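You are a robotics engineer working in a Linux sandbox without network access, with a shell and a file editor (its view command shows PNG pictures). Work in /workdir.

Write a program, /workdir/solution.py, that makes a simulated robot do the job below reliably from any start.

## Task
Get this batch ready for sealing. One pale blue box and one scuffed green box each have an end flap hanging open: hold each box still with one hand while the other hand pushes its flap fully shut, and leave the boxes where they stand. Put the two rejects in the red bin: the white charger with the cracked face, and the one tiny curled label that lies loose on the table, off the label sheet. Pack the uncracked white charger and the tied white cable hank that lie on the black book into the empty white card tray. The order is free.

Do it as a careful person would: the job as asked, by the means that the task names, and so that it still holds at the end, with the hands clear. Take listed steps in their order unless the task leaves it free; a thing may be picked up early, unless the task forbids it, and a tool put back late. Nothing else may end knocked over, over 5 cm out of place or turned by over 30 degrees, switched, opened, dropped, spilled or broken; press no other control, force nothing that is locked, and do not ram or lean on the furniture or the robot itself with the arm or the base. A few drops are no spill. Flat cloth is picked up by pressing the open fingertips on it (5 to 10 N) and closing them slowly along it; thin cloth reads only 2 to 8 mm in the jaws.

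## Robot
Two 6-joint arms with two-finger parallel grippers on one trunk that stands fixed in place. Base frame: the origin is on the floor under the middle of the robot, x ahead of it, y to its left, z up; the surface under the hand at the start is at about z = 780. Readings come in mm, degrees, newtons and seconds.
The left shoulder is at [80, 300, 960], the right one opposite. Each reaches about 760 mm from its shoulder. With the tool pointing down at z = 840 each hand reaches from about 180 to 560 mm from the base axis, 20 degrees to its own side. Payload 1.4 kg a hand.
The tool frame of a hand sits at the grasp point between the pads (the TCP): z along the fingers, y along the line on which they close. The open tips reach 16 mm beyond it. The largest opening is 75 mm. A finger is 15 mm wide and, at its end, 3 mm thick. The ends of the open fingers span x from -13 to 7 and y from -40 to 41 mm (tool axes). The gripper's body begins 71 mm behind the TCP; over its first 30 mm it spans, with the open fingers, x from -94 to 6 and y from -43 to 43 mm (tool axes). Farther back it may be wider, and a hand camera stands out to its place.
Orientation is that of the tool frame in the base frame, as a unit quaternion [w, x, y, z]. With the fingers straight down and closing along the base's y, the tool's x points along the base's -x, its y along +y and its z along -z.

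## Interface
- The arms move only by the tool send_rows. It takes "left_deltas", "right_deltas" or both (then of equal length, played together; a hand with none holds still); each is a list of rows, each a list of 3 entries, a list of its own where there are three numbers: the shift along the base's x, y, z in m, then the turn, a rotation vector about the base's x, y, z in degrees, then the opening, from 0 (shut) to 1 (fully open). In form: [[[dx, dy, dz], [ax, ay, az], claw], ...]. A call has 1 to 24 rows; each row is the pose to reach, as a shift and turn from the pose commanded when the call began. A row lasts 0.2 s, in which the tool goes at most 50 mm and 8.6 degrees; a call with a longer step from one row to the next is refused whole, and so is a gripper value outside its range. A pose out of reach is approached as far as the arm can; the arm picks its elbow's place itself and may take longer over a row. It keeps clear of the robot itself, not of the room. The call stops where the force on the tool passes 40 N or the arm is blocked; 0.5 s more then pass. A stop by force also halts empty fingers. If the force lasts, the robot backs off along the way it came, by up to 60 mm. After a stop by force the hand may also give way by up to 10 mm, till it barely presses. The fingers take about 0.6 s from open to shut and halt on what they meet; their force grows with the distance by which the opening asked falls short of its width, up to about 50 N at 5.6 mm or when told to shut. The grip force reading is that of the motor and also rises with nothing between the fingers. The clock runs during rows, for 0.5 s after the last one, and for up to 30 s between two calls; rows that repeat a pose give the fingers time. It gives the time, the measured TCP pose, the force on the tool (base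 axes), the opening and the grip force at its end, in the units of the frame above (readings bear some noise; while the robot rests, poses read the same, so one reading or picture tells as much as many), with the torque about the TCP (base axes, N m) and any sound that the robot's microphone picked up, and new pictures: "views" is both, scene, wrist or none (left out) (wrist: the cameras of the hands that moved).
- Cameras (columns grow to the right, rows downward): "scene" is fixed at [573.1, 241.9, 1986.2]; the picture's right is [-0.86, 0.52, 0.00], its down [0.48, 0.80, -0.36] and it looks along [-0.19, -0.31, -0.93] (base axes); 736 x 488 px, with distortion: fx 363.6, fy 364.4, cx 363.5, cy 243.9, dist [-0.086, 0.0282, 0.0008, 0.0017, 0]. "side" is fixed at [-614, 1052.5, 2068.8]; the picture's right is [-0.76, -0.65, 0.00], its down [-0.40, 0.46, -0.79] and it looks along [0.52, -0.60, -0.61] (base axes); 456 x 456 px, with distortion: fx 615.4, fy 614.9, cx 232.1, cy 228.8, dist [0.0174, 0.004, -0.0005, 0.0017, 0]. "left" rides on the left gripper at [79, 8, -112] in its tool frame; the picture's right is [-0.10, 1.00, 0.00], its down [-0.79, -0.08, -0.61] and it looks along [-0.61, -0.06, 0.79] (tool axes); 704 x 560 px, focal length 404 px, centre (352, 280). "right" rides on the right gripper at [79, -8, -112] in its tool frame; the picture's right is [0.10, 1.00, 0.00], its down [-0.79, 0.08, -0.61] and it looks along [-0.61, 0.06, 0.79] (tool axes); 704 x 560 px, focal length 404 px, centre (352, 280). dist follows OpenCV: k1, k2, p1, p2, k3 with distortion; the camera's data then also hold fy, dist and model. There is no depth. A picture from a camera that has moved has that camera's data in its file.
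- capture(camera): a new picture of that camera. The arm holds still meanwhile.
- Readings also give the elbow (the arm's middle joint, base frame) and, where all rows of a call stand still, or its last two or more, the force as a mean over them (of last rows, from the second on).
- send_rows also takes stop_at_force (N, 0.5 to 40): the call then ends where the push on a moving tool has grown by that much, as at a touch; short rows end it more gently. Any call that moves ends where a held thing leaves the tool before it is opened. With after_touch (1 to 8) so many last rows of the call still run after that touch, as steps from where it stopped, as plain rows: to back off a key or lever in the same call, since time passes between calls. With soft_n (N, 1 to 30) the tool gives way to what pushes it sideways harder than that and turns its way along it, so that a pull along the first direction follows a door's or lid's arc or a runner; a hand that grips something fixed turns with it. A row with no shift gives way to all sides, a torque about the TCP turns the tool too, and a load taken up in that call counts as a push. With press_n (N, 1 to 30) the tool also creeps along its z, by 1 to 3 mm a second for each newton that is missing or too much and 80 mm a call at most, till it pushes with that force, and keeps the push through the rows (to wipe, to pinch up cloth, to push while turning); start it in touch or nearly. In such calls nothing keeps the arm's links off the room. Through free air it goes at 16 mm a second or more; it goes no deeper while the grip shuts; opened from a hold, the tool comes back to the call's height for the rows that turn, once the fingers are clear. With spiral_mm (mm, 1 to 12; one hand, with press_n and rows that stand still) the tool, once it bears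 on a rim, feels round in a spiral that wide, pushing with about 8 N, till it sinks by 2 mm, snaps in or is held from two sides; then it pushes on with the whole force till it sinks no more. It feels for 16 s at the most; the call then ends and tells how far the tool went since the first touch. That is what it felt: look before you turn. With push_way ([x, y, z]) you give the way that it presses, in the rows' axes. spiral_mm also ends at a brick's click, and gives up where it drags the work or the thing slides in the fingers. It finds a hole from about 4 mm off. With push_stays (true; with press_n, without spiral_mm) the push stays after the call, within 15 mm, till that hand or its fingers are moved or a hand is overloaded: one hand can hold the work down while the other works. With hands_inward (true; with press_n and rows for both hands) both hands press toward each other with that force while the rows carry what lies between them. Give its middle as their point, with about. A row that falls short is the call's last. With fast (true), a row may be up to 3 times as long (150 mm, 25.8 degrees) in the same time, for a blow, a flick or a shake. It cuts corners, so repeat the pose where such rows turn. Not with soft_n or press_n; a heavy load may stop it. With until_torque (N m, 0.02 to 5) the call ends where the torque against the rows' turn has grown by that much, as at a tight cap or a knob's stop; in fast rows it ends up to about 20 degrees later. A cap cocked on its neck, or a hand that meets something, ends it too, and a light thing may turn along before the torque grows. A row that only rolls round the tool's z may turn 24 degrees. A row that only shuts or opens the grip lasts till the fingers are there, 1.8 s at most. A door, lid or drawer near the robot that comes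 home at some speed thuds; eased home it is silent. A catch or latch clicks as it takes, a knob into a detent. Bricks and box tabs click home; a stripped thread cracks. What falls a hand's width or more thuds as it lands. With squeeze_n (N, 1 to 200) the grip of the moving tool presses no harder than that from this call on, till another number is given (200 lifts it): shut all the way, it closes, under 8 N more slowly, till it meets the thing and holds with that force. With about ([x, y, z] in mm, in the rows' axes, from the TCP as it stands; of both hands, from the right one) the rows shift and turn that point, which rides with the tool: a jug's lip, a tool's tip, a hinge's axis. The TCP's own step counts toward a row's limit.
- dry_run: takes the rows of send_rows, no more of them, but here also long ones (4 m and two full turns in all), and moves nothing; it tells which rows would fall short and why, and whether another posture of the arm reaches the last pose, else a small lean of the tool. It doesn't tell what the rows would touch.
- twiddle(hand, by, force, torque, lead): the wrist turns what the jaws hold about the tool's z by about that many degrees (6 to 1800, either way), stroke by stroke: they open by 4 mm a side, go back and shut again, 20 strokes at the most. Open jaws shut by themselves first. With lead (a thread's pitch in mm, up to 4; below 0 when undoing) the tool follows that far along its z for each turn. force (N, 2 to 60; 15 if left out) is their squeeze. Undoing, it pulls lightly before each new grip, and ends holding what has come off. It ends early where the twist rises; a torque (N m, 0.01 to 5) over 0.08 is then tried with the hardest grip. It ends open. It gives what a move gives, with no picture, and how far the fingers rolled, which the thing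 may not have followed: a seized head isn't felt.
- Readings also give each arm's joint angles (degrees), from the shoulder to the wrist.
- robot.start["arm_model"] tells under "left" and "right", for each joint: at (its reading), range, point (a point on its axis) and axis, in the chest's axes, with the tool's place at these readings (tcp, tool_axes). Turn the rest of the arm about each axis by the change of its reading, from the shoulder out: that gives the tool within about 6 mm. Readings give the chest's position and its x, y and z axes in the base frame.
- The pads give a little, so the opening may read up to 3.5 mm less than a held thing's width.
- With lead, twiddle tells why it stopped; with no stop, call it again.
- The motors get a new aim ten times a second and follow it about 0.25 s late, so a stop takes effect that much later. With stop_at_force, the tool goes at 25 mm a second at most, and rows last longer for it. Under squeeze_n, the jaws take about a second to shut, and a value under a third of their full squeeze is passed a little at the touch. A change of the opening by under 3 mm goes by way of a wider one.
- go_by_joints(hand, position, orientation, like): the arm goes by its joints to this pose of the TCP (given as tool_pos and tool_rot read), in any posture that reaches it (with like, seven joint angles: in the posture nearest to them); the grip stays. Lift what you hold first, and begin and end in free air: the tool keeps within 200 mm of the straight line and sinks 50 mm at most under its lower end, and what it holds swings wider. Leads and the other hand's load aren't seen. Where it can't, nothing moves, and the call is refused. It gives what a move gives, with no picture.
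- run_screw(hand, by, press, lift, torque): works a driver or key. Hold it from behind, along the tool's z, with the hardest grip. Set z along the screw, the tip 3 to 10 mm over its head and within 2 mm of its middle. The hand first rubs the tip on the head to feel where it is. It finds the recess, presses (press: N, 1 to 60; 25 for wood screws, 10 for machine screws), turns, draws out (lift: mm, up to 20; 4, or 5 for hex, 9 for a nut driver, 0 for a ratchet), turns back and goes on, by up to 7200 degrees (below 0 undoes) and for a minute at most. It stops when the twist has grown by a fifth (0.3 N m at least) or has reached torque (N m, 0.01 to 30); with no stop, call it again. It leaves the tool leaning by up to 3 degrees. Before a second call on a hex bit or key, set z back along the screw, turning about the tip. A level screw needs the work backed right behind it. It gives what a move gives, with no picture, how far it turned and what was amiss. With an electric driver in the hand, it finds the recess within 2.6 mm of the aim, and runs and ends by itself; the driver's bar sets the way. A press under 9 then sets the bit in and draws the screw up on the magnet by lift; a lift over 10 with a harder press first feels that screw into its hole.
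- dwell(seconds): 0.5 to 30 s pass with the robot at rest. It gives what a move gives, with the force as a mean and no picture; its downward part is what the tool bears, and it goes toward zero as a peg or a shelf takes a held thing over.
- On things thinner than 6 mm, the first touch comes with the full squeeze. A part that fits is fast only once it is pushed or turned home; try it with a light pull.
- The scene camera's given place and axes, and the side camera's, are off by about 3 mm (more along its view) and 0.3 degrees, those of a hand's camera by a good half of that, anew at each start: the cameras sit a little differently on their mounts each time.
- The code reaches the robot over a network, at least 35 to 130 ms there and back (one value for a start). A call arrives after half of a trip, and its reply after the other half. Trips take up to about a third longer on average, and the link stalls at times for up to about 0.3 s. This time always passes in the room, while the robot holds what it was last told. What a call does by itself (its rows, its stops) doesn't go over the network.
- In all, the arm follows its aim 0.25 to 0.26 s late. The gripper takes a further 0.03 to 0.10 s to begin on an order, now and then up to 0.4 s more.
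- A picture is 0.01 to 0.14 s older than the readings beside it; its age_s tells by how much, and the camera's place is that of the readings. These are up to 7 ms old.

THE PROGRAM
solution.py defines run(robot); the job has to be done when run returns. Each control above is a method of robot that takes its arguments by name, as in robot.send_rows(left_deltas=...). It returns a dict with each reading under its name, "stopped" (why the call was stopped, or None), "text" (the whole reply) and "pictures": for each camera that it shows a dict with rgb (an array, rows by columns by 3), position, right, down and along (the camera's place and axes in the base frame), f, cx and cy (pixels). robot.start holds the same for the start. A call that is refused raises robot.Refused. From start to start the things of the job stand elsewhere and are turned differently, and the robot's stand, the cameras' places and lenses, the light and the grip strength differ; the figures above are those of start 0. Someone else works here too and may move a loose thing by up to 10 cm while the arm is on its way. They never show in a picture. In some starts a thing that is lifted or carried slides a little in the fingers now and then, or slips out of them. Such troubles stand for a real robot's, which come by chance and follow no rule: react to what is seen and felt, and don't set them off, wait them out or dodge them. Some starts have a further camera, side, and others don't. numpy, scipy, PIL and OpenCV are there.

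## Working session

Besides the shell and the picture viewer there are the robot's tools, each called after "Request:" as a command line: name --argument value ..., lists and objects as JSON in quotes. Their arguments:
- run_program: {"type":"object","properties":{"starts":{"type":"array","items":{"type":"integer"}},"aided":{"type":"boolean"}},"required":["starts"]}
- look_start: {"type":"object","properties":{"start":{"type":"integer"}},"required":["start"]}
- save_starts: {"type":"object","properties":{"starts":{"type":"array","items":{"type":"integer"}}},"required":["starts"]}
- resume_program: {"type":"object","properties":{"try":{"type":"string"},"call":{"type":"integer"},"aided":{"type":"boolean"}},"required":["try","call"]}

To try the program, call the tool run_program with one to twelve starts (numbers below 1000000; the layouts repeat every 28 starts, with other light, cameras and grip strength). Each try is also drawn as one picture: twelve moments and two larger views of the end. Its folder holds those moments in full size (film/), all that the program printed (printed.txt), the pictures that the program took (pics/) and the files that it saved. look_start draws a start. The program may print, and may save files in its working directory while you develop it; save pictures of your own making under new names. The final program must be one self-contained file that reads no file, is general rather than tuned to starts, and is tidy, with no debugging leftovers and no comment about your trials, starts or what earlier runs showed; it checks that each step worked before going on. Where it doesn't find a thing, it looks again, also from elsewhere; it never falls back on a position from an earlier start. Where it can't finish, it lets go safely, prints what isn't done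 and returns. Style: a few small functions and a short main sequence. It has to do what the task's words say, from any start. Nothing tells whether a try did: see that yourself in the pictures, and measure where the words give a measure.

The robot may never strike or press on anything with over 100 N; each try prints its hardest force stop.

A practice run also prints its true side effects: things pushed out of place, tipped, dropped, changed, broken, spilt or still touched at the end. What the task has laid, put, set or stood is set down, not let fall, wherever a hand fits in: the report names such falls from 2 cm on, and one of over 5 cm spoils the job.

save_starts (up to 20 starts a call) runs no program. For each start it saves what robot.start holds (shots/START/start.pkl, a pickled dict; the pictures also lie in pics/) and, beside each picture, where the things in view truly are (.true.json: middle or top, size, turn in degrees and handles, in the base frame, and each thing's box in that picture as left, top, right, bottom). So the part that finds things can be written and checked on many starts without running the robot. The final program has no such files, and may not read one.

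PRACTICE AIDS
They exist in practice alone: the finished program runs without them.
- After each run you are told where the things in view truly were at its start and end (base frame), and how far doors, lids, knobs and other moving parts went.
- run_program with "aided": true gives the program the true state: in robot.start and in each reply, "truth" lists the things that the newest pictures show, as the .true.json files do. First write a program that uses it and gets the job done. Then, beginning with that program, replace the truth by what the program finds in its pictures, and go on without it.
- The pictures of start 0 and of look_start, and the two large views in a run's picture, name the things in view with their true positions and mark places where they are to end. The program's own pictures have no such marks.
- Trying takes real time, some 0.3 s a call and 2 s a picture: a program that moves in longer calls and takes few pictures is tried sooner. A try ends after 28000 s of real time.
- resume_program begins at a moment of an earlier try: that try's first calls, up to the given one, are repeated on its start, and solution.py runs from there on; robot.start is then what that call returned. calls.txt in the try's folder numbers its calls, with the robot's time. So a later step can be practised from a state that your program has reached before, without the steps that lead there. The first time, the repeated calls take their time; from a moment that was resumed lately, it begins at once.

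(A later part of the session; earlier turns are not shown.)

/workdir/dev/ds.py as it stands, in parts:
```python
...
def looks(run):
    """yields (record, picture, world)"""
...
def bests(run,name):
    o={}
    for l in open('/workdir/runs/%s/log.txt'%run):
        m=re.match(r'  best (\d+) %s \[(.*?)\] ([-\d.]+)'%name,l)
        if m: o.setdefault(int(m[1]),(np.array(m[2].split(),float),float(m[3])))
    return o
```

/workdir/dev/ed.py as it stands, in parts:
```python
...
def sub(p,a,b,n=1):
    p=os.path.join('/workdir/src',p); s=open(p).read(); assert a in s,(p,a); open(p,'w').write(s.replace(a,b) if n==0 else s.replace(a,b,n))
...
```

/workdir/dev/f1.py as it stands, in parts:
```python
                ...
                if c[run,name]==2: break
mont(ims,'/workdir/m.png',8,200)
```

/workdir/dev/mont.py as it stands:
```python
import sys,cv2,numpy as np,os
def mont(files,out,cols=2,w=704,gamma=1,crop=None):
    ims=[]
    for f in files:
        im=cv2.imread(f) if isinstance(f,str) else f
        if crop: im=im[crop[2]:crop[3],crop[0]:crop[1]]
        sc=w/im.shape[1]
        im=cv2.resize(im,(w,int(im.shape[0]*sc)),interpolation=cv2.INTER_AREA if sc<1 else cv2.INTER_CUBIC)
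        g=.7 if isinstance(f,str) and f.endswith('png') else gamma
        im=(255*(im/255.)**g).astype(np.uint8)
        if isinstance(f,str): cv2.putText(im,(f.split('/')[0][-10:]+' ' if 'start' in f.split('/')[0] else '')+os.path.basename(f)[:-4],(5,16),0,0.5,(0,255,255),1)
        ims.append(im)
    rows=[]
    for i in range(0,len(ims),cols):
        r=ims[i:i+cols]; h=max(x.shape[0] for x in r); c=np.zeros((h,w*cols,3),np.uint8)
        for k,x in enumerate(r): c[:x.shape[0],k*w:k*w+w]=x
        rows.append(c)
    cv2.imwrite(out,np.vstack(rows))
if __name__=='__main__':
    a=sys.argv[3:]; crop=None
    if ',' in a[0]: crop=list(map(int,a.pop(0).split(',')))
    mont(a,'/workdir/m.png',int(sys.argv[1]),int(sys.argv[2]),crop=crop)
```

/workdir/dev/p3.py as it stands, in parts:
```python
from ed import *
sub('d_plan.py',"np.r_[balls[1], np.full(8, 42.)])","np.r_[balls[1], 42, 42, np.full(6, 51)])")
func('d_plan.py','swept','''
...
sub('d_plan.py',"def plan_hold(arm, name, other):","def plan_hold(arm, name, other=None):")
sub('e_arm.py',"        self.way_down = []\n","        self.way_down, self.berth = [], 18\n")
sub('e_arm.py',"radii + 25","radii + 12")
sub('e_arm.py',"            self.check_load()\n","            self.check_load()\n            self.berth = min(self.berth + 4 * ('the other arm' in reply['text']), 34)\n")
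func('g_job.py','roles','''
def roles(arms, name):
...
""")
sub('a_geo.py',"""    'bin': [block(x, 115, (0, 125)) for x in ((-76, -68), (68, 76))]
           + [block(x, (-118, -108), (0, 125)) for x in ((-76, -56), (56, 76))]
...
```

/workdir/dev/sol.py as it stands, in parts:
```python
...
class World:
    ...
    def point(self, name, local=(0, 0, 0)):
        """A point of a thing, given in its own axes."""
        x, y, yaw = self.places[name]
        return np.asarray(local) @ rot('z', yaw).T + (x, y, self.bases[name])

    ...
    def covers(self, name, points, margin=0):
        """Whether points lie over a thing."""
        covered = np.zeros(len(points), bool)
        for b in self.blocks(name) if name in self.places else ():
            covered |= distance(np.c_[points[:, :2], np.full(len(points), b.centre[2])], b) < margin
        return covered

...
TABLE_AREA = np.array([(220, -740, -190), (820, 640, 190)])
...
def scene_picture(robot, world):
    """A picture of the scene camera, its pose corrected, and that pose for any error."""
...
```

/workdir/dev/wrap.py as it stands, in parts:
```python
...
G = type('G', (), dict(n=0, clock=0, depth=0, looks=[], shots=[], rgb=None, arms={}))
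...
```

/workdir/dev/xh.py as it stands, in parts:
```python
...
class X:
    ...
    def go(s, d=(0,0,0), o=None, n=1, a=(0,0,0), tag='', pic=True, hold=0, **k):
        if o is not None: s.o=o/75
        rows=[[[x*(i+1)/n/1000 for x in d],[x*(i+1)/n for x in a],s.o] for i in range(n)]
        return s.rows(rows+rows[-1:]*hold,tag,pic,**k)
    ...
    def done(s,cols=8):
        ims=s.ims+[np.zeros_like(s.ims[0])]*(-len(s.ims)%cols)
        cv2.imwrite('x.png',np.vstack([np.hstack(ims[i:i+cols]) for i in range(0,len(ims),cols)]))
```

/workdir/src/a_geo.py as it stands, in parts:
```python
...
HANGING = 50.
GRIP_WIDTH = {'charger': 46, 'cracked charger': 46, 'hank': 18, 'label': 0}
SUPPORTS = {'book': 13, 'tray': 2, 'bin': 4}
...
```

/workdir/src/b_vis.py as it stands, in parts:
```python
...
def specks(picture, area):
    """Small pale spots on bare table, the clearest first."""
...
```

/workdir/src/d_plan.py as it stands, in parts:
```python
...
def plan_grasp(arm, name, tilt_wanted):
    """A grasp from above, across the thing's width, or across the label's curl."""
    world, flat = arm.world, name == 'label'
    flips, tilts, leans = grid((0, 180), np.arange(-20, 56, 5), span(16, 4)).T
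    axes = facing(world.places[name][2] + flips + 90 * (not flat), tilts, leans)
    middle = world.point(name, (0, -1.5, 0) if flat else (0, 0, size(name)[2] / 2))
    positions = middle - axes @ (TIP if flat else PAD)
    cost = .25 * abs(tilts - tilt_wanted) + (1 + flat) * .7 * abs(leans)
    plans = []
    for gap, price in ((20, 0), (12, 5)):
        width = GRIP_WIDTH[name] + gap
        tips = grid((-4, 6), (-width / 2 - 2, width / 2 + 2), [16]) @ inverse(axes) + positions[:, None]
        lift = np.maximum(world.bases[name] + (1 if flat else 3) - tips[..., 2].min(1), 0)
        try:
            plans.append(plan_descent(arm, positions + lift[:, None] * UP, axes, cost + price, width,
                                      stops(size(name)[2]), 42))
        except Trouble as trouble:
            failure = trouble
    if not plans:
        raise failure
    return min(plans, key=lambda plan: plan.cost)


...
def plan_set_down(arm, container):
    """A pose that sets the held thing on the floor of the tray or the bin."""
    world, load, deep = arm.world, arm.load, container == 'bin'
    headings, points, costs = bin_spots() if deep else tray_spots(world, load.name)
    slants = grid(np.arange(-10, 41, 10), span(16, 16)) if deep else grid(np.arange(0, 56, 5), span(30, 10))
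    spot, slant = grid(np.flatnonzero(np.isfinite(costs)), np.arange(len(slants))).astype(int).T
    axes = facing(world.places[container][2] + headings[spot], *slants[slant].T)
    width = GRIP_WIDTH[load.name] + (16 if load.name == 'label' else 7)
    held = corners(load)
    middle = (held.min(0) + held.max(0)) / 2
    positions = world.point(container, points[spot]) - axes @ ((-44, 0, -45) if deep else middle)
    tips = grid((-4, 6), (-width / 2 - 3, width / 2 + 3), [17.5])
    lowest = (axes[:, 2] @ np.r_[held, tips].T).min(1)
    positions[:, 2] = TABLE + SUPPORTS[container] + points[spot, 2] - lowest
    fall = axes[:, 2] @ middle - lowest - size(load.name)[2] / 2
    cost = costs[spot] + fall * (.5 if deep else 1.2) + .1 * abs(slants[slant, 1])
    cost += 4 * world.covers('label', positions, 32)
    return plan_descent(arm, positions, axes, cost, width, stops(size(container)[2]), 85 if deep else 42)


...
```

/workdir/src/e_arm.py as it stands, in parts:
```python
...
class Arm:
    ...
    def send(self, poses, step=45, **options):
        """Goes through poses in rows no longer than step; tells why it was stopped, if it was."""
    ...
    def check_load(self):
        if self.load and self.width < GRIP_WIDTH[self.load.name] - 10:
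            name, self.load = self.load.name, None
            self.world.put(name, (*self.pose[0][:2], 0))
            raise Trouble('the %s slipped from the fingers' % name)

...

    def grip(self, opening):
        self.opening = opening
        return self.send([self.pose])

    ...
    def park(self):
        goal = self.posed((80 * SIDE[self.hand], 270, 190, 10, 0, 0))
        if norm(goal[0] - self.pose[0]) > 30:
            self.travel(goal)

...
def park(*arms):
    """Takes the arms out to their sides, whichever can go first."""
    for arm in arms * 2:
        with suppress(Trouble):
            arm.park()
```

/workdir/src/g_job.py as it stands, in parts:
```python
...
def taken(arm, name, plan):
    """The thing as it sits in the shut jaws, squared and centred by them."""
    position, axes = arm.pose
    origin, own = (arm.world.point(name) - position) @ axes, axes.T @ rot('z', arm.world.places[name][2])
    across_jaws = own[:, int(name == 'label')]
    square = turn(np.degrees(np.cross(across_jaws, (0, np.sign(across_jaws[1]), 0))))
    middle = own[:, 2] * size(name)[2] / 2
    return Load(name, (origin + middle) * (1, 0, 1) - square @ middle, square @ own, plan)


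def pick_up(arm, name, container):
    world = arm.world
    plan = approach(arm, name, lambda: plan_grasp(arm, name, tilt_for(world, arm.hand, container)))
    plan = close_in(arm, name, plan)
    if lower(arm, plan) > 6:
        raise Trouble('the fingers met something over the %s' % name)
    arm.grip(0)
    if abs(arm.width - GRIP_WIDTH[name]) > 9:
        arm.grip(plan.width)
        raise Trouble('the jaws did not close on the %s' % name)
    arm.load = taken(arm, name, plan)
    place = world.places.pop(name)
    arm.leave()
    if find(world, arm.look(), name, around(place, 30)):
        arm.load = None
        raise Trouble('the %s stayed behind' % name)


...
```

Request:
resume_program --try "013_start1" --call 65 --aided true

```text
start 1: the program ran to its end; ended at 167 s after 14 calls; force stops 0; side effects: label stray is still touched; label stray end is still touched; picture: runs/015_start1/film.png
truly, at the start (base frame, mm): unsealed speaker box middle [570.0, -160.0, 811.0], turned -90.0 degrees; flap of the unsealed speaker box middle [479.0, -160.0, 801.0], turned to 51.4 degrees (shut 0.0, open 70.0); scuffed charger box middle [420.0, 10.0, 799.0], turned 0.0 degrees; flap of the scuffed charger box middle [420.0, -78.0, 802.0], turned to 47.6 degrees (shut 0.0, open 70.0); cracked wall charger middle [597.0, -421.0, 793.0], turned -81.0 degrees; reject bin top [548.0, -615.0, 784.0], turned 123.0 degrees; curled stray label middle [480.0, -300.0, 780.0], turned -90.0 degrees; wall charger middle [533.0, 371.0, 806.0], turned -149.0 degrees; card tray inside top [570.0, 138.0, 782.0], turned 3.0 degrees; tied cable hank middle [590.0, 284.0, 801.0], turned -67.0 degrees; curled stray label end middle [474.0, -300.0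, 784.0], turned to -64.0 degrees (shut 0.0, open 90.0); tally book middle [550.0, 320.0, 786.0], turned 0.0 degrees; rear flap of the scuffed charger box middle [420.0, 84.0, 796.0], turned to 0.0 degrees (shut 0.0, open 70.0); card tray middle [570.0, 138.0, 793.0], turned 3.0 degrees; seal label middle [696.0, -269.0, 811.0], turned 97.0 degrees; flap of the sealed charger box marked b middle [698.0, -269.0, 799.0], turned to 0.0 degrees (shut 0.0, open 70.0)
truly, at the end (base frame, mm): unsealed speaker box middle [570.0, -160.0, 811.0], turned -90.0 degrees; flap of the unsealed speaker box middle [479.0, -160.0, 801.0], turned to 51.4 degrees (shut 0.0, open 70.0); scuffed charger box middle [420.0, 10.0, 799.0], turned 0.0 degrees; flap of the scuffed charger box middle [420.0, -78.0, 802.0], turned to 47.6 degrees (shut 0.0, open 70.0); cracked wall charger middle [597.0, -421.0, 793.0], turned -81.0 degrees; reject bin top [548.0, -614.0, 784.0], turned 123.0 degrees; wall charger middle [533.0, 371.0, 806.0], turned -149.0 degrees; card tray inside top [570.0, 138.0, 782.0], turned 3.0 degrees; tied cable hank middle [590.0, 284.0, 801.0], turned -67.0 degrees; reject bin middle [548.0, -614.0, 842.0], turned 123.0 degrees; curled stray label end middle [564.0, -611.0, 809.0], turned to 80.1 degrees (shut 0.0, open 90.0); loosely sealed speaker box middle [772.0, -466.0, 872.0], turned -85.0 degrees; sealed speaker box marked e middle [773.0, -460.0, 811.0], turned -84.0 degrees; seal end of the sealed speaker box marked f middle [711.0, -382.0, 903.0], turned to 90.0 degrees (shut 0.0, open 90.0); sealed speaker box marked f middle [773.0, -376.0, 872.0], turned -86.0 degrees; sealed speaker box marked d middle [774.0, -372.0, 811.0], turned -83.0 degrees
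truly, parts that move: flap of the unsealed speaker box turns from 0 (shut) to 70 (open) degrees: 51.4 at the start, 51.4 to 51.4 on the way, 51.4 at the end; flap of the scuffed charger box turns from 0 (shut) to 70 (open) degrees: 47.6 at the start, 47.6 to 47.6 on the way, 47.6 at the end; curled stray label end turns from 0 (shut) to 90 (open) degrees: -64 at the start, -88.1 to 81.1 on the way, 80.1 at the end; rear flap of the scuffed charger box turns from 0 (shut) to 70 (open) degrees: 0 at the start, 0 to 0 on the way, 0 at the end; flap of the sealed charger box marked b turns from 0 (shut) to 70 (open) degrees: 0 at the start, 0 to 0 on the way, 0 at the end; seal end of the sealed speaker box marked f turns from 0 (shut) to 90 (open) degrees: 90 at the start, 90 to 90 on the way, 90 at the end
start [ 571.6 -613.6  802.8] w 0.0 g 51.3 F [-0.9, 1.4, 1.3]  [('label', [578.0, -617.0, 790.0], 166, None)]
o4 [ 572.8 -613.7  802.9] w 4.1 g 0.1 F [-1.4, 0.1, 1.3]  [('label', [579.0, -617.0, 787.0], 137, None), ('l end', [575.0, -613.0, 795.0], None, 22.6)]
o16 [ 572.8 -614.2  802.8] w 15.9 g 0.1 F [0.1, 0.4, 1.6]  [('label', [581.0, -620.0, 788.0], 145, None), ('l end', [575.0, -616.0, 794.0], None, 23.5)]
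up [ 569.4 -611.7  801.5] w 15.9 g 0.0 F [0.0, 0.6, -1.5]  [('label', [579.0, -618.0, 787.0], 150, None), ('l end', [571.0, -614.0, 789.0], None, 23.2)]
shake [ 570.6 -612.8  809.4] w 15.9 g 0.0 F [7.0, -5.6, -0.5]  [('label', [577.0, -623.0, 791.0], 100, None), ('l end', [571.0, -617.0, 793.0], None, 23.3)]
twist [ 569.7 -614.7  802.8] w 15.9 g 0.0 F [-0.4, -0.9, -1.3]  [('label', [578.0, -624.0, 788.0], 142, None), ('l end', [572.0, -618.0, 789.0], None, 27.7)]
press [ 570.4 -613.3  802.6] w 15.9 g 0.0 F [3.1, -3.3, 0.3] stopped in row 2 (right hand): the force on the tool changed by as much as was asked; the commanded pose now lies on the row's line, as far along as the tool got [('label', [580.0, -622.0, 788.0], 143, None), ('l end', [573.0, -616.0, 789.0], None, 27.7)]
up [ 568.1 -611.2  808.3] w 15.9 g 0.0 F [-1.2, 0.9, -2.0]  [('label', [574.0, -623.0, 790.0], 96, None), ('l end', [568.0, -617.0, 791.0], None, 27.0)]
shut [ 569.3 -612.3  812.3] w 0.0 g 43.3 F [1.5, -2.5, -1.1]  [('label', [570.0, -621.0, 793.0], 103, None), ('l end', [573.0, -614.0, 793.0], None, 78.3)]
o16 [ 568.7 -613.2  812.3] w 15.9 g 0.0 F [0.1, -0.3, -0.9]  [('l end', [576.0, -622.0, 794.0], None, 77.8)]
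press [ 568.9 -612.2  810.7] w 15.9 g 0.1 F [-1.5, 1.0, -0.3] stopped in row 2 (right hand): the force on the tool changed by as much as was asked; the commanded pose now lies on the row's line, as far along as the tool got [('l end', [576.0, -622.0, 793.0], None, 77.9)]
wipe [ 560.  -603.2  806.2] w 15.9 g 0.1 F [5.4, -4.5, 0.7]  [('label', [567.0, -619.0, 791.0], 106, None)]
up [ 556.4 -601.   810.1] w 15.9 g 0.0 F [0.0, 0.9, -2.1]  [('l end', [563.0, -610.0, 792.0], None, 80.1)]
up [ 556.7 -601.4  827.4] w 15.9 g 0.1 F [-0.2, 0.9, -1.4]  [('l end', [564.0, -611.0, 809.0], None, 80.1)]
```

View /workdir/runs/015_start1/x.png

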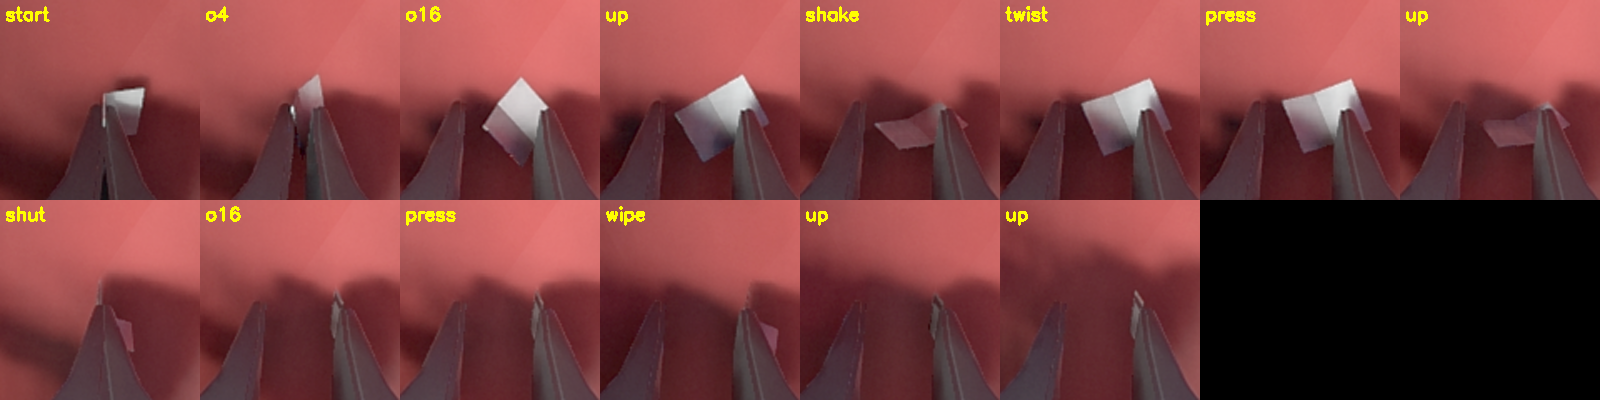

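```bash
cd /workdir; cat dev/xh.py - > solution.py <<'E'
def run(robot):
    x=X(robot)
    x.go(tag='start')
    x.go(o=16,tag='o16',hold=2)
    x.go((0,0,-12),n=4,tag='down',hold=1)
    x.go((0,0,-10),n=4,tag='down',hold=1)
    x.go((0,0,30),n=4,tag='up',hold=1)
    x.go((0,0,-30),n=4,tag='down',hold=1)
    x.go((-15,10,-5),n=5,tag='wipe',hold=1)
    x.go((-10,6,-5),n=5,tag='wipe',hold=1)
    x.go((0,0,25),n=3,tag='up',hold=2)
    x.go((0,0,15),n=2,tag='up',hold=2)
    x.done(5)
E
```

```text
(no output)
```

Request:
resume_program --try "013_start1" --call 65 --aided true

```text
start 1: the program ran to its end; ended at 161 s after 10 calls; force stops 0; side effects: label stray is still touched; reject bin is still touched; label stray end is still touched; picture: runs/016_start1/film.png
truly, at the start (base frame, mm): unsealed speaker box middle [570.0, -160.0, 811.0], turned -90.0 degrees; flap of the unsealed speaker box middle [479.0, -160.0, 801.0], turned to 51.4 degrees (shut 0.0, open 70.0); scuffed charger box middle [420.0, 10.0, 799.0], turned 0.0 degrees; flap of the scuffed charger box middle [420.0, -78.0, 802.0], turned to 47.6 degrees (shut 0.0, open 70.0); cracked wall charger middle [597.0, -421.0, 793.0], turned -81.0 degrees; reject bin top [548.0, -615.0, 784.0], turned 123.0 degrees; curled stray label middle [480.0, -300.0, 780.0], turned -90.0 degrees; wall charger middle [533.0, 371.0, 806.0], turned -149.0 degrees; card tray inside top [570.0, 138.0, 782.0], turned 3.0 degrees; tied cable hank middle [590.0, 284.0, 801.0], turned -67.0 degrees; curled stray label end middle [474.0, -300.0, 784.0], turned to -64.0 degrees (shut 0.0, open 90.0); tally book middle [550.0, 320.0, 786.0], turned 0.0 degrees; rear flap of the scuffed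 charger box middle [420.0, 84.0, 796.0], turned to 0.0 degrees (shut 0.0, open 70.0); card tray middle [570.0, 138.0, 793.0], turned 3.0 degrees; seal label middle [696.0, -269.0, 811.0], turned 97.0 degrees; flap of the sealed charger box marked b middle [698.0, -269.0, 799.0], turned to 0.0 degrees (shut 0.0, open 70.0)
truly, at the end (base frame, mm): unsealed speaker box middle [570.0, -160.0, 811.0], turned -90.0 degrees; flap of the unsealed speaker box middle [479.0, -160.0, 801.0], turned to 51.4 degrees (shut 0.0, open 70.0); scuffed charger box middle [420.0, 10.0, 799.0], turned 0.0 degrees; flap of the scuffed charger box middle [420.0, -78.0, 802.0], turned to 47.6 degrees (shut 0.0, open 70.0); cracked wall charger middle [597.0, -421.0, 793.0], turned -81.0 degrees; reject bin top [542.0, -607.0, 784.0], turned 124.0 degrees; curled stray label middle [564.0, -609.0, 787.0], turned 41.0 degrees; wall charger middle [533.0, 371.0, 806.0], turned -149.0 degrees; card tray inside top [570.0, 138.0, 782.0], turned 3.0 degrees; tied cable hank middle [590.0, 284.0, 801.0], turned -67.0 degrees; curled stray label end middle [560.0, -602.0, 790.0], turned to 43.7 degrees (shut 0.0, open 90.0); reject bin middle [542.0, -607.0, 842.0], turned 124.0 degrees; sealed speaker box marked e middle [773.0, -460.0, 811.0], turned -84.0 degrees; loosely sealed speaker box middle [772.0, -466.0, 872.0], turned -85.0 degrees; seal end of the sealed speaker box marked f middle [711.0, -382.0, 903.0], turned to 90.0 degrees (shut 0.0, open 90.0); sealed speaker box marked d middle [774.0, -372.0, 811.0], turned -83.0 degrees
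truly, parts that move: flap of the unsealed speaker box turns from 0 (shut) to 70 (open) degrees: 51.4 at the start, 51.4 to 51.4 on the way, 51.4 at the end; flap of the scuffed charger box turns from 0 (shut) to 70 (open) degrees: 47.6 at the start, 47.6 to 47.6 on the way, 47.6 at the end; curled stray label end turns from 0 (shut) to 90 (open) degrees: -64 at the start, -64 to 46.2 on the way, 43.7 at the end; rear flap of the scuffed charger box turns from 0 (shut) to 70 (open) degrees: 0 at the start, 0 to 0 on the way, 0 at the end; flap of the sealed charger box marked b turns from 0 (shut) to 70 (open) degrees: 0 at the start, 0 to 0 on the way, 0 at the end; seal end of the sealed speaker box marked f turns from 0 (shut) to 90 (open) degrees: 90 at the start, 90 to 90 on the way, 90 at the end
start [ 571.6 -613.6  802.8] w 0.0 g 51.3 F [-0.9, 1.4, 1.3]  [('label', [578.0, -617.0, 790.0], 166, None)]
o16 [ 572.8 -613.7  802.9] w 15.9 g 0.1 F [-1.4, 0.1, 1.3]  [('label', [580.0, -620.0, 788.0], 133, None), ('l end', [576.0, -617.0, 796.0], None, 22.6)]
down [ 574.6 -614.9  800.5] w 15.9 g 0.2 F [0.3, -0.1, 4.5]  [('label', [582.0, -620.0, 787.0], 149, None), ('l end', [576.0, -618.0, 794.0], None, 43.3)]
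down [ 578.3 -617.1  800.3] w 15.9 g 0.0 F [-1.0, 0.0, 6.4]  [('label', [585.0, -621.0, 788.0], 153, None), ('l end', [578.0, -621.0, 793.0], None, 45.4)]
up [ 573.2 -613.1  801.7] w 15.9 g 0.1 F [1.3, -1.8, -0.9]  [('label', [581.0, -619.0, 787.0], 149, None), ('l end', [574.0, -616.0, 790.0], None, 46.2)]
down [ 579.8 -616.8  800.2] w 15.9 g 0.0 F [-0.8, -0.2, 6.4]  [('label', [588.0, -622.0, 788.0], 145, None), ('l end', [580.0, -620.0, 790.0], None, 45.7)]
wipe [ 578.5 -616.4  800.1] w 15.9 g 0.0 F [4.7, -3.0, 4.0]  [('label', [588.0, -623.0, 788.0], 138, None), ('l end', [580.0, -620.0, 791.0], None, 45.8)]
wipe [ 575.5 -614.9  800.1] w 15.9 g 0.1 F [8.2, -6.0, 3.7]  [('label', [585.0, -621.0, 788.0], 134, None), ('l end', [578.0, -619.0, 791.0], None, 45.7)]
up [ 562.6 -605.8  800.8] w 15.9 g 0.0 F [5.0, -4.5, 0.3]  [('label', [573.0, -612.0, 788.0], 142, None), ('l end', [565.0, -608.0, 790.0], None, 44.6)]
up [ 553.1 -599.6  801.3] w 15.9 g 0.2 F [3.7, -3.1, -0.4]  [('label', [564.0, -609.0, 787.0], 147, None), ('l end', [560.0, -602.0, 790.0], None, 43.7)]
```

View /workdir/runs/016_start1/x.png

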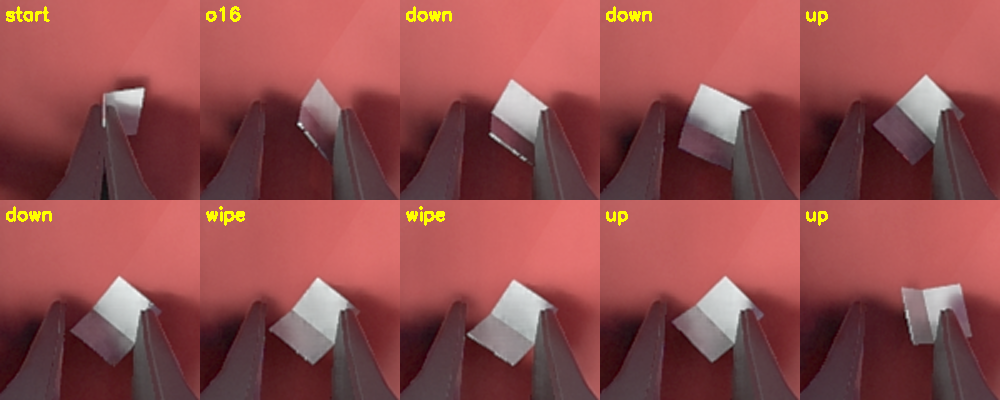

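```bash
cd /workdir; cp -r src src_v2; cd dev; python3 - <<'E'
from ed import *
sub('a_geo.py',"'hank': 18, 'label': 0}","'hank': 18, 'label': 12}")
sub('d_plan.py',"flips + 90 * (not flat)","flips + 90")
sub('d_plan.py',"(0, -1.5, 0) if flat","(0, -2, 0) if flat")
sub('d_plan.py',"GRIP_WIDTH[load.name] + (16 if load.name == 'label' else 7)","GRIP_WIDTH[load.name] + 7")
sub('e_arm.py',"""    def grip(self, opening):
        self.opening = opening
        return self.send([self.pose])""","""    def grip(self, opening, squeeze=200):
        self.opening = opening
        self.send([self.pose], squeeze_n=squeeze)""")
sub('e_arm.py',"GRIP_WIDTH[self.load.name] - 10","GRIP_WIDTH[self.load.name] - 8")
sub('g_job.py',"arm.grip(0)","arm.grip(0, 2 if name == 'label' else 200)")
sub('g_job.py',"own[:, int(name == 'label')]","own[:, 0]")
E
cat >> wrap.py <<'E'
ONLY = None
_attempt = attempt
def attempt(arms, job, *a):
    if ONLY and not any(x in ONLY for x in a if isinstance(x, str)): return None
    return _attempt(arms, job, *a)
E
sh mk.sh; cat >> ../solution.py <<'E'
ONLY=['label']
def hints(arm, name):
    if name not in G.__dict__:
        setattr(G,name,1); picture = scene_picture(arm.robot, arm.world)[0]; others=set(arm.world.places)-{name}
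        yield from [point for point in specks(picture, TABLE_AREA) if not any(arm.world.covers(other, point[None], 8)[0] for other in others)][:3]
_s=search
def search(arm,name):
    if name not in G.__dict__: park(arm,arm.other)
    _s(arm,name)
E
```

```text
(no output)
```

Request:
run_program --starts '[1,5]'

```text
start 1: the program ran to its end; ended at 150 s after 70 calls; force stops 0; side effects: none; picture: runs/017_start1/film.png
truly, at the start (base frame, mm): unsealed speaker box middle [570.0, -160.0, 811.0], turned -90.0 degrees; flap of the unsealed speaker box middle [479.0, -160.0, 801.0], turned to 51.4 degrees (shut 0.0, open 70.0); scuffed charger box middle [420.0, 10.0, 799.0], turned 0.0 degrees; flap of the scuffed charger box middle [420.0, -78.0, 802.0], turned to 47.6 degrees (shut 0.0, open 70.0); cracked wall charger middle [597.0, -421.0, 793.0], turned -81.0 degrees; reject bin top [548.0, -615.0, 784.0], turned 123.0 degrees; curled stray label middle [480.0, -300.0, 780.0], turned -90.0 degrees; wall charger middle [533.0, 371.0, 806.0], turned -149.0 degrees; card tray inside top [570.0, 138.0, 782.0], turned 3.0 degrees; tied cable hank middle [590.0, 284.0, 801.0], turned -67.0 degrees; curled stray label end middle [474.0, -300.0, 784.0], turned to -64.0 degrees (shut 0.0, open 90.0); tally book middle [550.0, 320.0, 786.0], turned 0.0 degrees; rear flap of the scuffed charger box middle [420.0, 84.0, 796.0], turned to 0.0 degrees (shut 0.0, open 70.0); card tray middle [570.0, 138.0, 793.0], turned 3.0 degrees; seal label middle [696.0, -269.0, 811.0], turned 97.0 degrees; flap of the sealed charger box marked b middle [698.0, -269.0, 799.0], turned to 0.0 degrees (shut 0.0, open 70.0)
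truly, at the end (base frame, mm): unsealed speaker box middle [570.0, -160.0, 811.0], turned -90.0 degrees; flap of the unsealed speaker box middle [479.0, -160.0, 801.0], turned to 51.4 degrees (shut 0.0, open 70.0); scuffed charger box middle [420.0, 10.0, 799.0], turned 0.0 degrees; flap of the scuffed charger box middle [420.0, -78.0, 802.0], turned to 47.6 degrees (shut 0.0, open 70.0); cracked wall charger middle [597.0, -421.0, 793.0], turned -81.0 degrees; reject bin top [548.0, -614.0, 784.0], turned 123.0 degrees; curled stray label middle [567.0, -617.0, 784.0], turned 126.0 degrees; wall charger middle [533.0, 371.0, 806.0], turned -149.0 degrees; card tray inside top [570.0, 138.0, 782.0], turned 3.0 degrees; tied cable hank middle [590.0, 284.0, 801.0], turned -67.0 degrees
truly, parts that move: flap of the unsealed speaker box turns from 0 (shut) to 70 (open) degrees: 51.4 at the start, 51.4 to 51.4 on the way, 51.4 at the end; flap of the scuffed charger box turns from 0 (shut) to 70 (open) degrees: 47.6 at the start, 47.6 to 47.6 on the way, 47.6 at the end; curled stray label end turns from 0 (shut) to 90 (open) degrees: -64 at the start, -65.4 to -62.8 on the way, -65.4 at the end; rear flap of the scuffed charger box turns from 0 (shut) to 70 (open) degrees: 0 at the start, 0 to 0 on the way, 0 at the end; flap of the sealed charger box marked b turns from 0 (shut) to 70 (open) degrees: 0 at the start, 0 to 0 on the way, 0 at the end; seal end of the sealed speaker box marked f turns from 0 (shut) to 90 (open) degrees: 90 at the start, 90 to 90 on the way, 90 at the end; flap of the loosely sealed speaker box turns from 0 (shut) to 70 (open) degrees: -0 at the start, -0 to -0 on the way, -0 at the end; end of the label in the first column of the first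  turns from 0 (shut) to 90 (open) degrees: -0 at the start, -0 to -0 on the way, -0 at the end

start 5: the program ran to its end; ended at 140 s after 65 calls; force stops 0; side effects: none; picture: runs/017_start5/film.png
truly, at the start (base frame, mm): unsealed speaker box middle [520.0, -110.0, 811.0], turned -90.0 degrees; flap of the unsealed speaker box middle [429.0, -110.0, 801.0], turned to 51.4 degrees (shut 0.0, open 70.0); scuffed charger box middle [370.0, 60.0, 799.0], turned 0.0 degrees; flap of the scuffed charger box middle [370.0, -28.0, 802.0], turned to 47.6 degrees (shut 0.0, open 70.0); cracked wall charger middle [524.0, -244.0, 793.0], turned 50.0 degrees; reject bin top [397.0, -531.0, 784.0], turned -96.0 degrees; curled stray label middle [430.0, -250.0, 780.0], turned -90.0 degrees; wall charger middle [500.0, 425.0, 806.0], turned -44.0 degrees; card tray inside top [531.0, 113.0, 782.0], turned 9.0 degrees; tied cable hank middle [490.0, 289.0, 801.0], turned -73.0 degrees; tally book middle [500.0, 370.0, 786.0], turned 0.0 degrees; rear flap of the scuffed charger box middle [370.0, 134.0, 796.0], turned to 0.0 degrees (shut 0.0, open 70.0); reject bin middle [397.0, -531.0, 842.0], turned -96.0 degrees; pocket speaker middle [526.0, -110.0, 805.0], turned -90.0 degrees; card tray middle [531.0, 113.0, 793.0], turned 9.0 degrees; flap of the sealed charger box marked c middle [652.0, -221.0, 832.0], turned to 0.0 degrees (shut 0.0, open 70.0)
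truly, at the end (base frame, mm): unsealed speaker box middle [520.0, -110.0, 811.0], turned -90.0 degrees; flap of the unsealed speaker box middle [429.0, -110.0, 801.0], turned to 51.4 degrees (shut 0.0, open 70.0); scuffed charger box middle [370.0, 60.0, 799.0], turned 0.0 degrees; flap of the scuffed charger box middle [370.0, -28.0, 802.0], turned to 47.6 degrees (shut 0.0, open 70.0); cracked wall charger middle [524.0, -244.0, 793.0], turned 50.0 degrees; reject bin top [397.0, -531.0, 784.0], turned -95.0 degrees; curled stray label middle [379.0, -528.0, 784.0], turned -96.0 degrees; wall charger middle [500.0, 425.0, 806.0], turned -44.0 degrees; card tray inside top [531.0, 113.0, 782.0], turned 9.0 degrees; tied cable hank middle [490.0, 289.0, 801.0], turned -73.0 degrees; curled stray label end middle [373.0, -527.0, 788.0], turned to -65.7 degrees (shut 0.0, open 90.0); reject bin middle [397.0, -531.0, 842.0], turned -95.0 degrees
truly, parts that move: flap of the unsealed speaker box turns from 0 (shut) to 70 (open) degrees: 51.4 at the start, 51.4 to 51.4 on the way, 51.4 at the end; flap of the scuffed charger box turns from 0 (shut) to 70 (open) degrees: 47.6 at the start, 47.6 to 47.6 on the way, 47.6 at the end; rear flap of the scuffed charger box turns from 0 (shut) to 70 (open) degrees: 0 at the start, 0 to 0 on the way, 0 at the end; flap of the sealed charger box marked c turns from 0 (shut) to 70 (open) degrees: 0 at the start, 0 to 0 on the way, 0 at the end; seal end of the loosely sealed speaker box turns from 0 (shut) to 90 (open) degrees: 22 at the start, 22 to 22 on the way, 22 at the end; flap of the loosely sealed speaker box turns from 0 (shut) to 70 (open) degrees: -0 at the start, -0 to -0 on the way, -0 at the end; end of the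 label in the first column of the first  turns from 0 (shut) to 90 (open) degrees: -0 at the start, -0 to -0 on the way, -0 at the end; end of the label in the second column of the first turns from 0 (shut) to 90 (open) degrees: -0 at the start, -0 to -0 on the way, -0 at the end
```

```bash
cd /workdir; for s in 1 5; do sed -n '/> pick_up right label/,$p' runs/017_start$s/log.txt | grep -v '  look' | cut -c1-130 | grep -v ' G $'; done; cd dev; cat > l1.py <<'E'
from ds import *
import sys
ims=[]
for run in sys.argv[1:]:
    T=open('/workdir/runs/%s/log.txt'%run).read(); n0=int(re.search(r'> set_down right bin @(\d+)',T)[1])
    L=[(l,g) for l,g in looks(run) if l['cam']=='right']; i=[l['n'] for l,g in L].index(n0)
    for l,g in [L[min(k,len(L)-1)] for k in (i-1,i,i+1,i+2,i+3)]:
        p,W=g(); im=(255*(p.rgb[...,::-1]/255)**.65).astype(np.uint8)
        x=352; h=70
        im=cv2.resize(im[215-h:215+h,x-h:x+h],(220,220),interpolation=cv2.INTER_CUBIC); cv2.putText(im,'%s %d'%(run[9:],l['n']),(5,20),0,.6,(0,255,255),2); ims.append(im)
mont(ims,'/workdir/m.png',5,220)
E
python3 l1.py 017_start1 017_start5
```

```text
> pick_up right label bin @36
  plan_grasp right label [ 479.2 -301.9  797.5] head 2 tilt 5 lean 0 w 32 cost 6 slack 22 0.3s
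    37  95.9 r 3 [ 474.5 -302.1  892.5] err [ 1.5 -0.4  1.8] 0.5 F [ 3.3 -0.3  3.1] w 31.6  
  best 38 label [ 480.8 -301.2  -90.4] 0.54 d [ 0.2  0.7 -2.9] 0.9s
    39  99.3 r 2 [ 479.4 -301.1  820.6] err [ 0.8 -0.2 -0.1] 0.5 F [ 0.5 -0.1  1.6] w 31.6  
  best 40 label [ 480.9 -301.5  -87.2] 0.40 d [ 0.2 -0.4  3.3] 0.8s
  =lower 0.8063199684636402
    45 109.5 r 5 [ 474.9 -301.8  892.5] err [ -4.    0.7 -12.7] 1.4 F [-0.6  0.3 -1.3] w 11.6  
    46 110.3 r 1 [ 474.9 -301.8  892.5] err [0.2 0.4 0. ] 0.1 F [-0.5 -0.9 -2.3] w 11.6  
  best 47 label [ 484.3 -321.1  -97. ] 0.02 d  0.9s
> set_down right bin @47
  plan_set_down right bin [ 575.  -615.6  804.7] head -147 tilt -10 lean 16 w 19 cost 29 slack 4 3.1s
    49 121.1 r 27 [ 530.7 -589.2  969.6] err [ 1.8  1.6 10.5] 1.2 F [-1.8  2.5 -0.7] w 11.6  
    50 121.9 r 1 [ 530.7 -589.2  969.6] err [ 0.5 -0.  -9.3] 1.1 F [-1.5  2.1 -1. ] w 11.6  
    51 122.6 r 1 [ 530.7 -589.2  969.6] err [ 0.7 -0.3 -3. ] 0.5 F [ 5.7 -4.6  1.8] w 11.6  
  best 52 bin [ 533.7 -630.5  122.7] 0.99 d [-18. -12.  -0.] 0.2s
  best 52 bin [ 552.7 -617.5  122.7] 0.99 d [1. 1. 0.] 0.0s
    53 124.5 r 2 [ 541.1 -595.1  944.6] err [-2.5  0.4 12. ] 0.9 F [-4.9  3.3 -1.1] w 11.6  
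    54 125.3 r 1 [ 541.1 -595.1  944.6] err [ 0.7 -0.6  2.2] 0.6 F [-1.2  1.4 -0.2] w 11.6  
  best 55 bin [ 529.7 -630.4  303.2] 0.98 d [-22. -12. 180.] 0.2s
  best 55 bin [ 552.7 -615.4  124.2] 0.99 d [1. 3. 1.] 0.0s
  =lower -0.36548375103870967
    66 144.4 r 6 [ 530.1 -588.6  969.6] err [ -0.6   3.4 -18.3] 1.7 F [ 5.  -3.  -0.7] w 18.6  
    67 145.2 r 1 [ 530.1 -588.6  969.6] err [-0.7  1.  -1. ] 0.5 F [ 0.  -0.1 -2. ] w 18.6  
  =lies_there True
    69 149.2 r 16 [ 105.5 -556.6  977.5] err [ 0.2 -5.1  8.8] 0.9 F [ 1.3 -3.5  0.6] w 18.6  
    70 150.1 r 1 [ 105.5 -556.6  977.5] err [-2.1  3.9 -0.7] 0.8 F [ 0.3 -3.7  2.4] w 18.6  
END calls 70 clock 150.1 cpu 35
> pick_up right label bin @35
  plan_grasp right label [ 430.5 -251.1  797. ] head -5 tilt -0 lean 0 w 32 cost 5 slack 19 0.3s
    36  93.6 r 6 [ 430.5 -251.1  892. ] err [0.  0.5 2.4] 0.5 F [4.5 0.5 1.8] w 32.2  
  best 37 label [ 430. -251.  -90.] 0.52 d [-0.5  0.2  4.9] 0.9s
    38  97.0 r 2 [ 430.  -251.   820.1] err [ 0.8 -1.6 -0.4] 0.4 F [-0.7  0.3  2.2] w 32.2  
  best 39 label [ 430.7 -251.2  -85.1] 0.43 d [ 0.7 -0.2  4.9] 0.8s
  =lower -1.3878649997067214
    44 107.1 r 5 [ 430.7 -251.2  892. ] err [-5.7 -0.8 -9.7] 1.6 F [-1.2  0.6 -2.7] w 11.9  
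    45 107.8 r 1 [ 430.7 -251.2  892. ] err [ 0.2 -0.   0.3] 0.3 F [ 3.5 -0.1 -1.5] w 11.9  
  best 46 label [ 420.9 -231.1 -165.7] 0.05 d  0.9s
> set_down right bin @46
  plan_set_down right bin [ 374.4 -532.3  802.5] head -5 tilt 20 lean 0 w 19 cost 4 slack 27 1.5s
    47 113.5 r 13 [ 347.1 -529.9  967.5] err [4.3 0.6 4.1] 0.5 F [ 3.7 -4.8  2.3] w 11.9  
    48 114.4 r 1 [ 347.1 -529.9  967.5] err [-0.1  1.  -0.4] 0.4 F [ 4.4 -2.8  0.8] w 11.9  
  best 49 bin [ 402.2 -530.7  -95.1] 0.99 d [ 2.  4. -0.] 0.2s
    50 116.2 r 2 [ 355.6 -528.2  942.5] err [-0.5 -1.5  7.9] 1.7 F [-1.9  1.3  1.4] w 11.9  
    51 117.0 r 1 [ 355.6 -528.2  942.5] err [-0.7  0.2 -1. ] 0.4 F [ 0.  -1.1  1.1] w 11.9  
  best 52 bin [ 398.1 -530.5  -93.5] 0.96 d [-2.  2.  2.] 0.2s
  =lower -1.231712457022354
    61 134.7 r 7 [ 347.2 -526.3  967.5] err [ -3.3   1.6 -10.2] 2.0 F [ 0.7  0.3 -2.9] w 19.1  
    62 135.4 r 1 [ 347.2 -526.3  967.5] err [-0.8 -0.6  0.4] 0.1 F [-1.5  1.9 -2.8] w 19.1  
  =lies_there True
    64 138.8 r 13 [ 102.4 -557.3  973.1] err [ 4.2 -2.5  6. ] 1.2 F [ 0.8 -2.4  2.1] w 19.1  
    65 139.5 r 1 [ 102.4 -557.3  973.1] err [-1.3  1.5  0.9] 0.3 F [ 0.7 -5.3  3. ] w 19.1  
END calls 65 clock 139.5 cpu 33
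```

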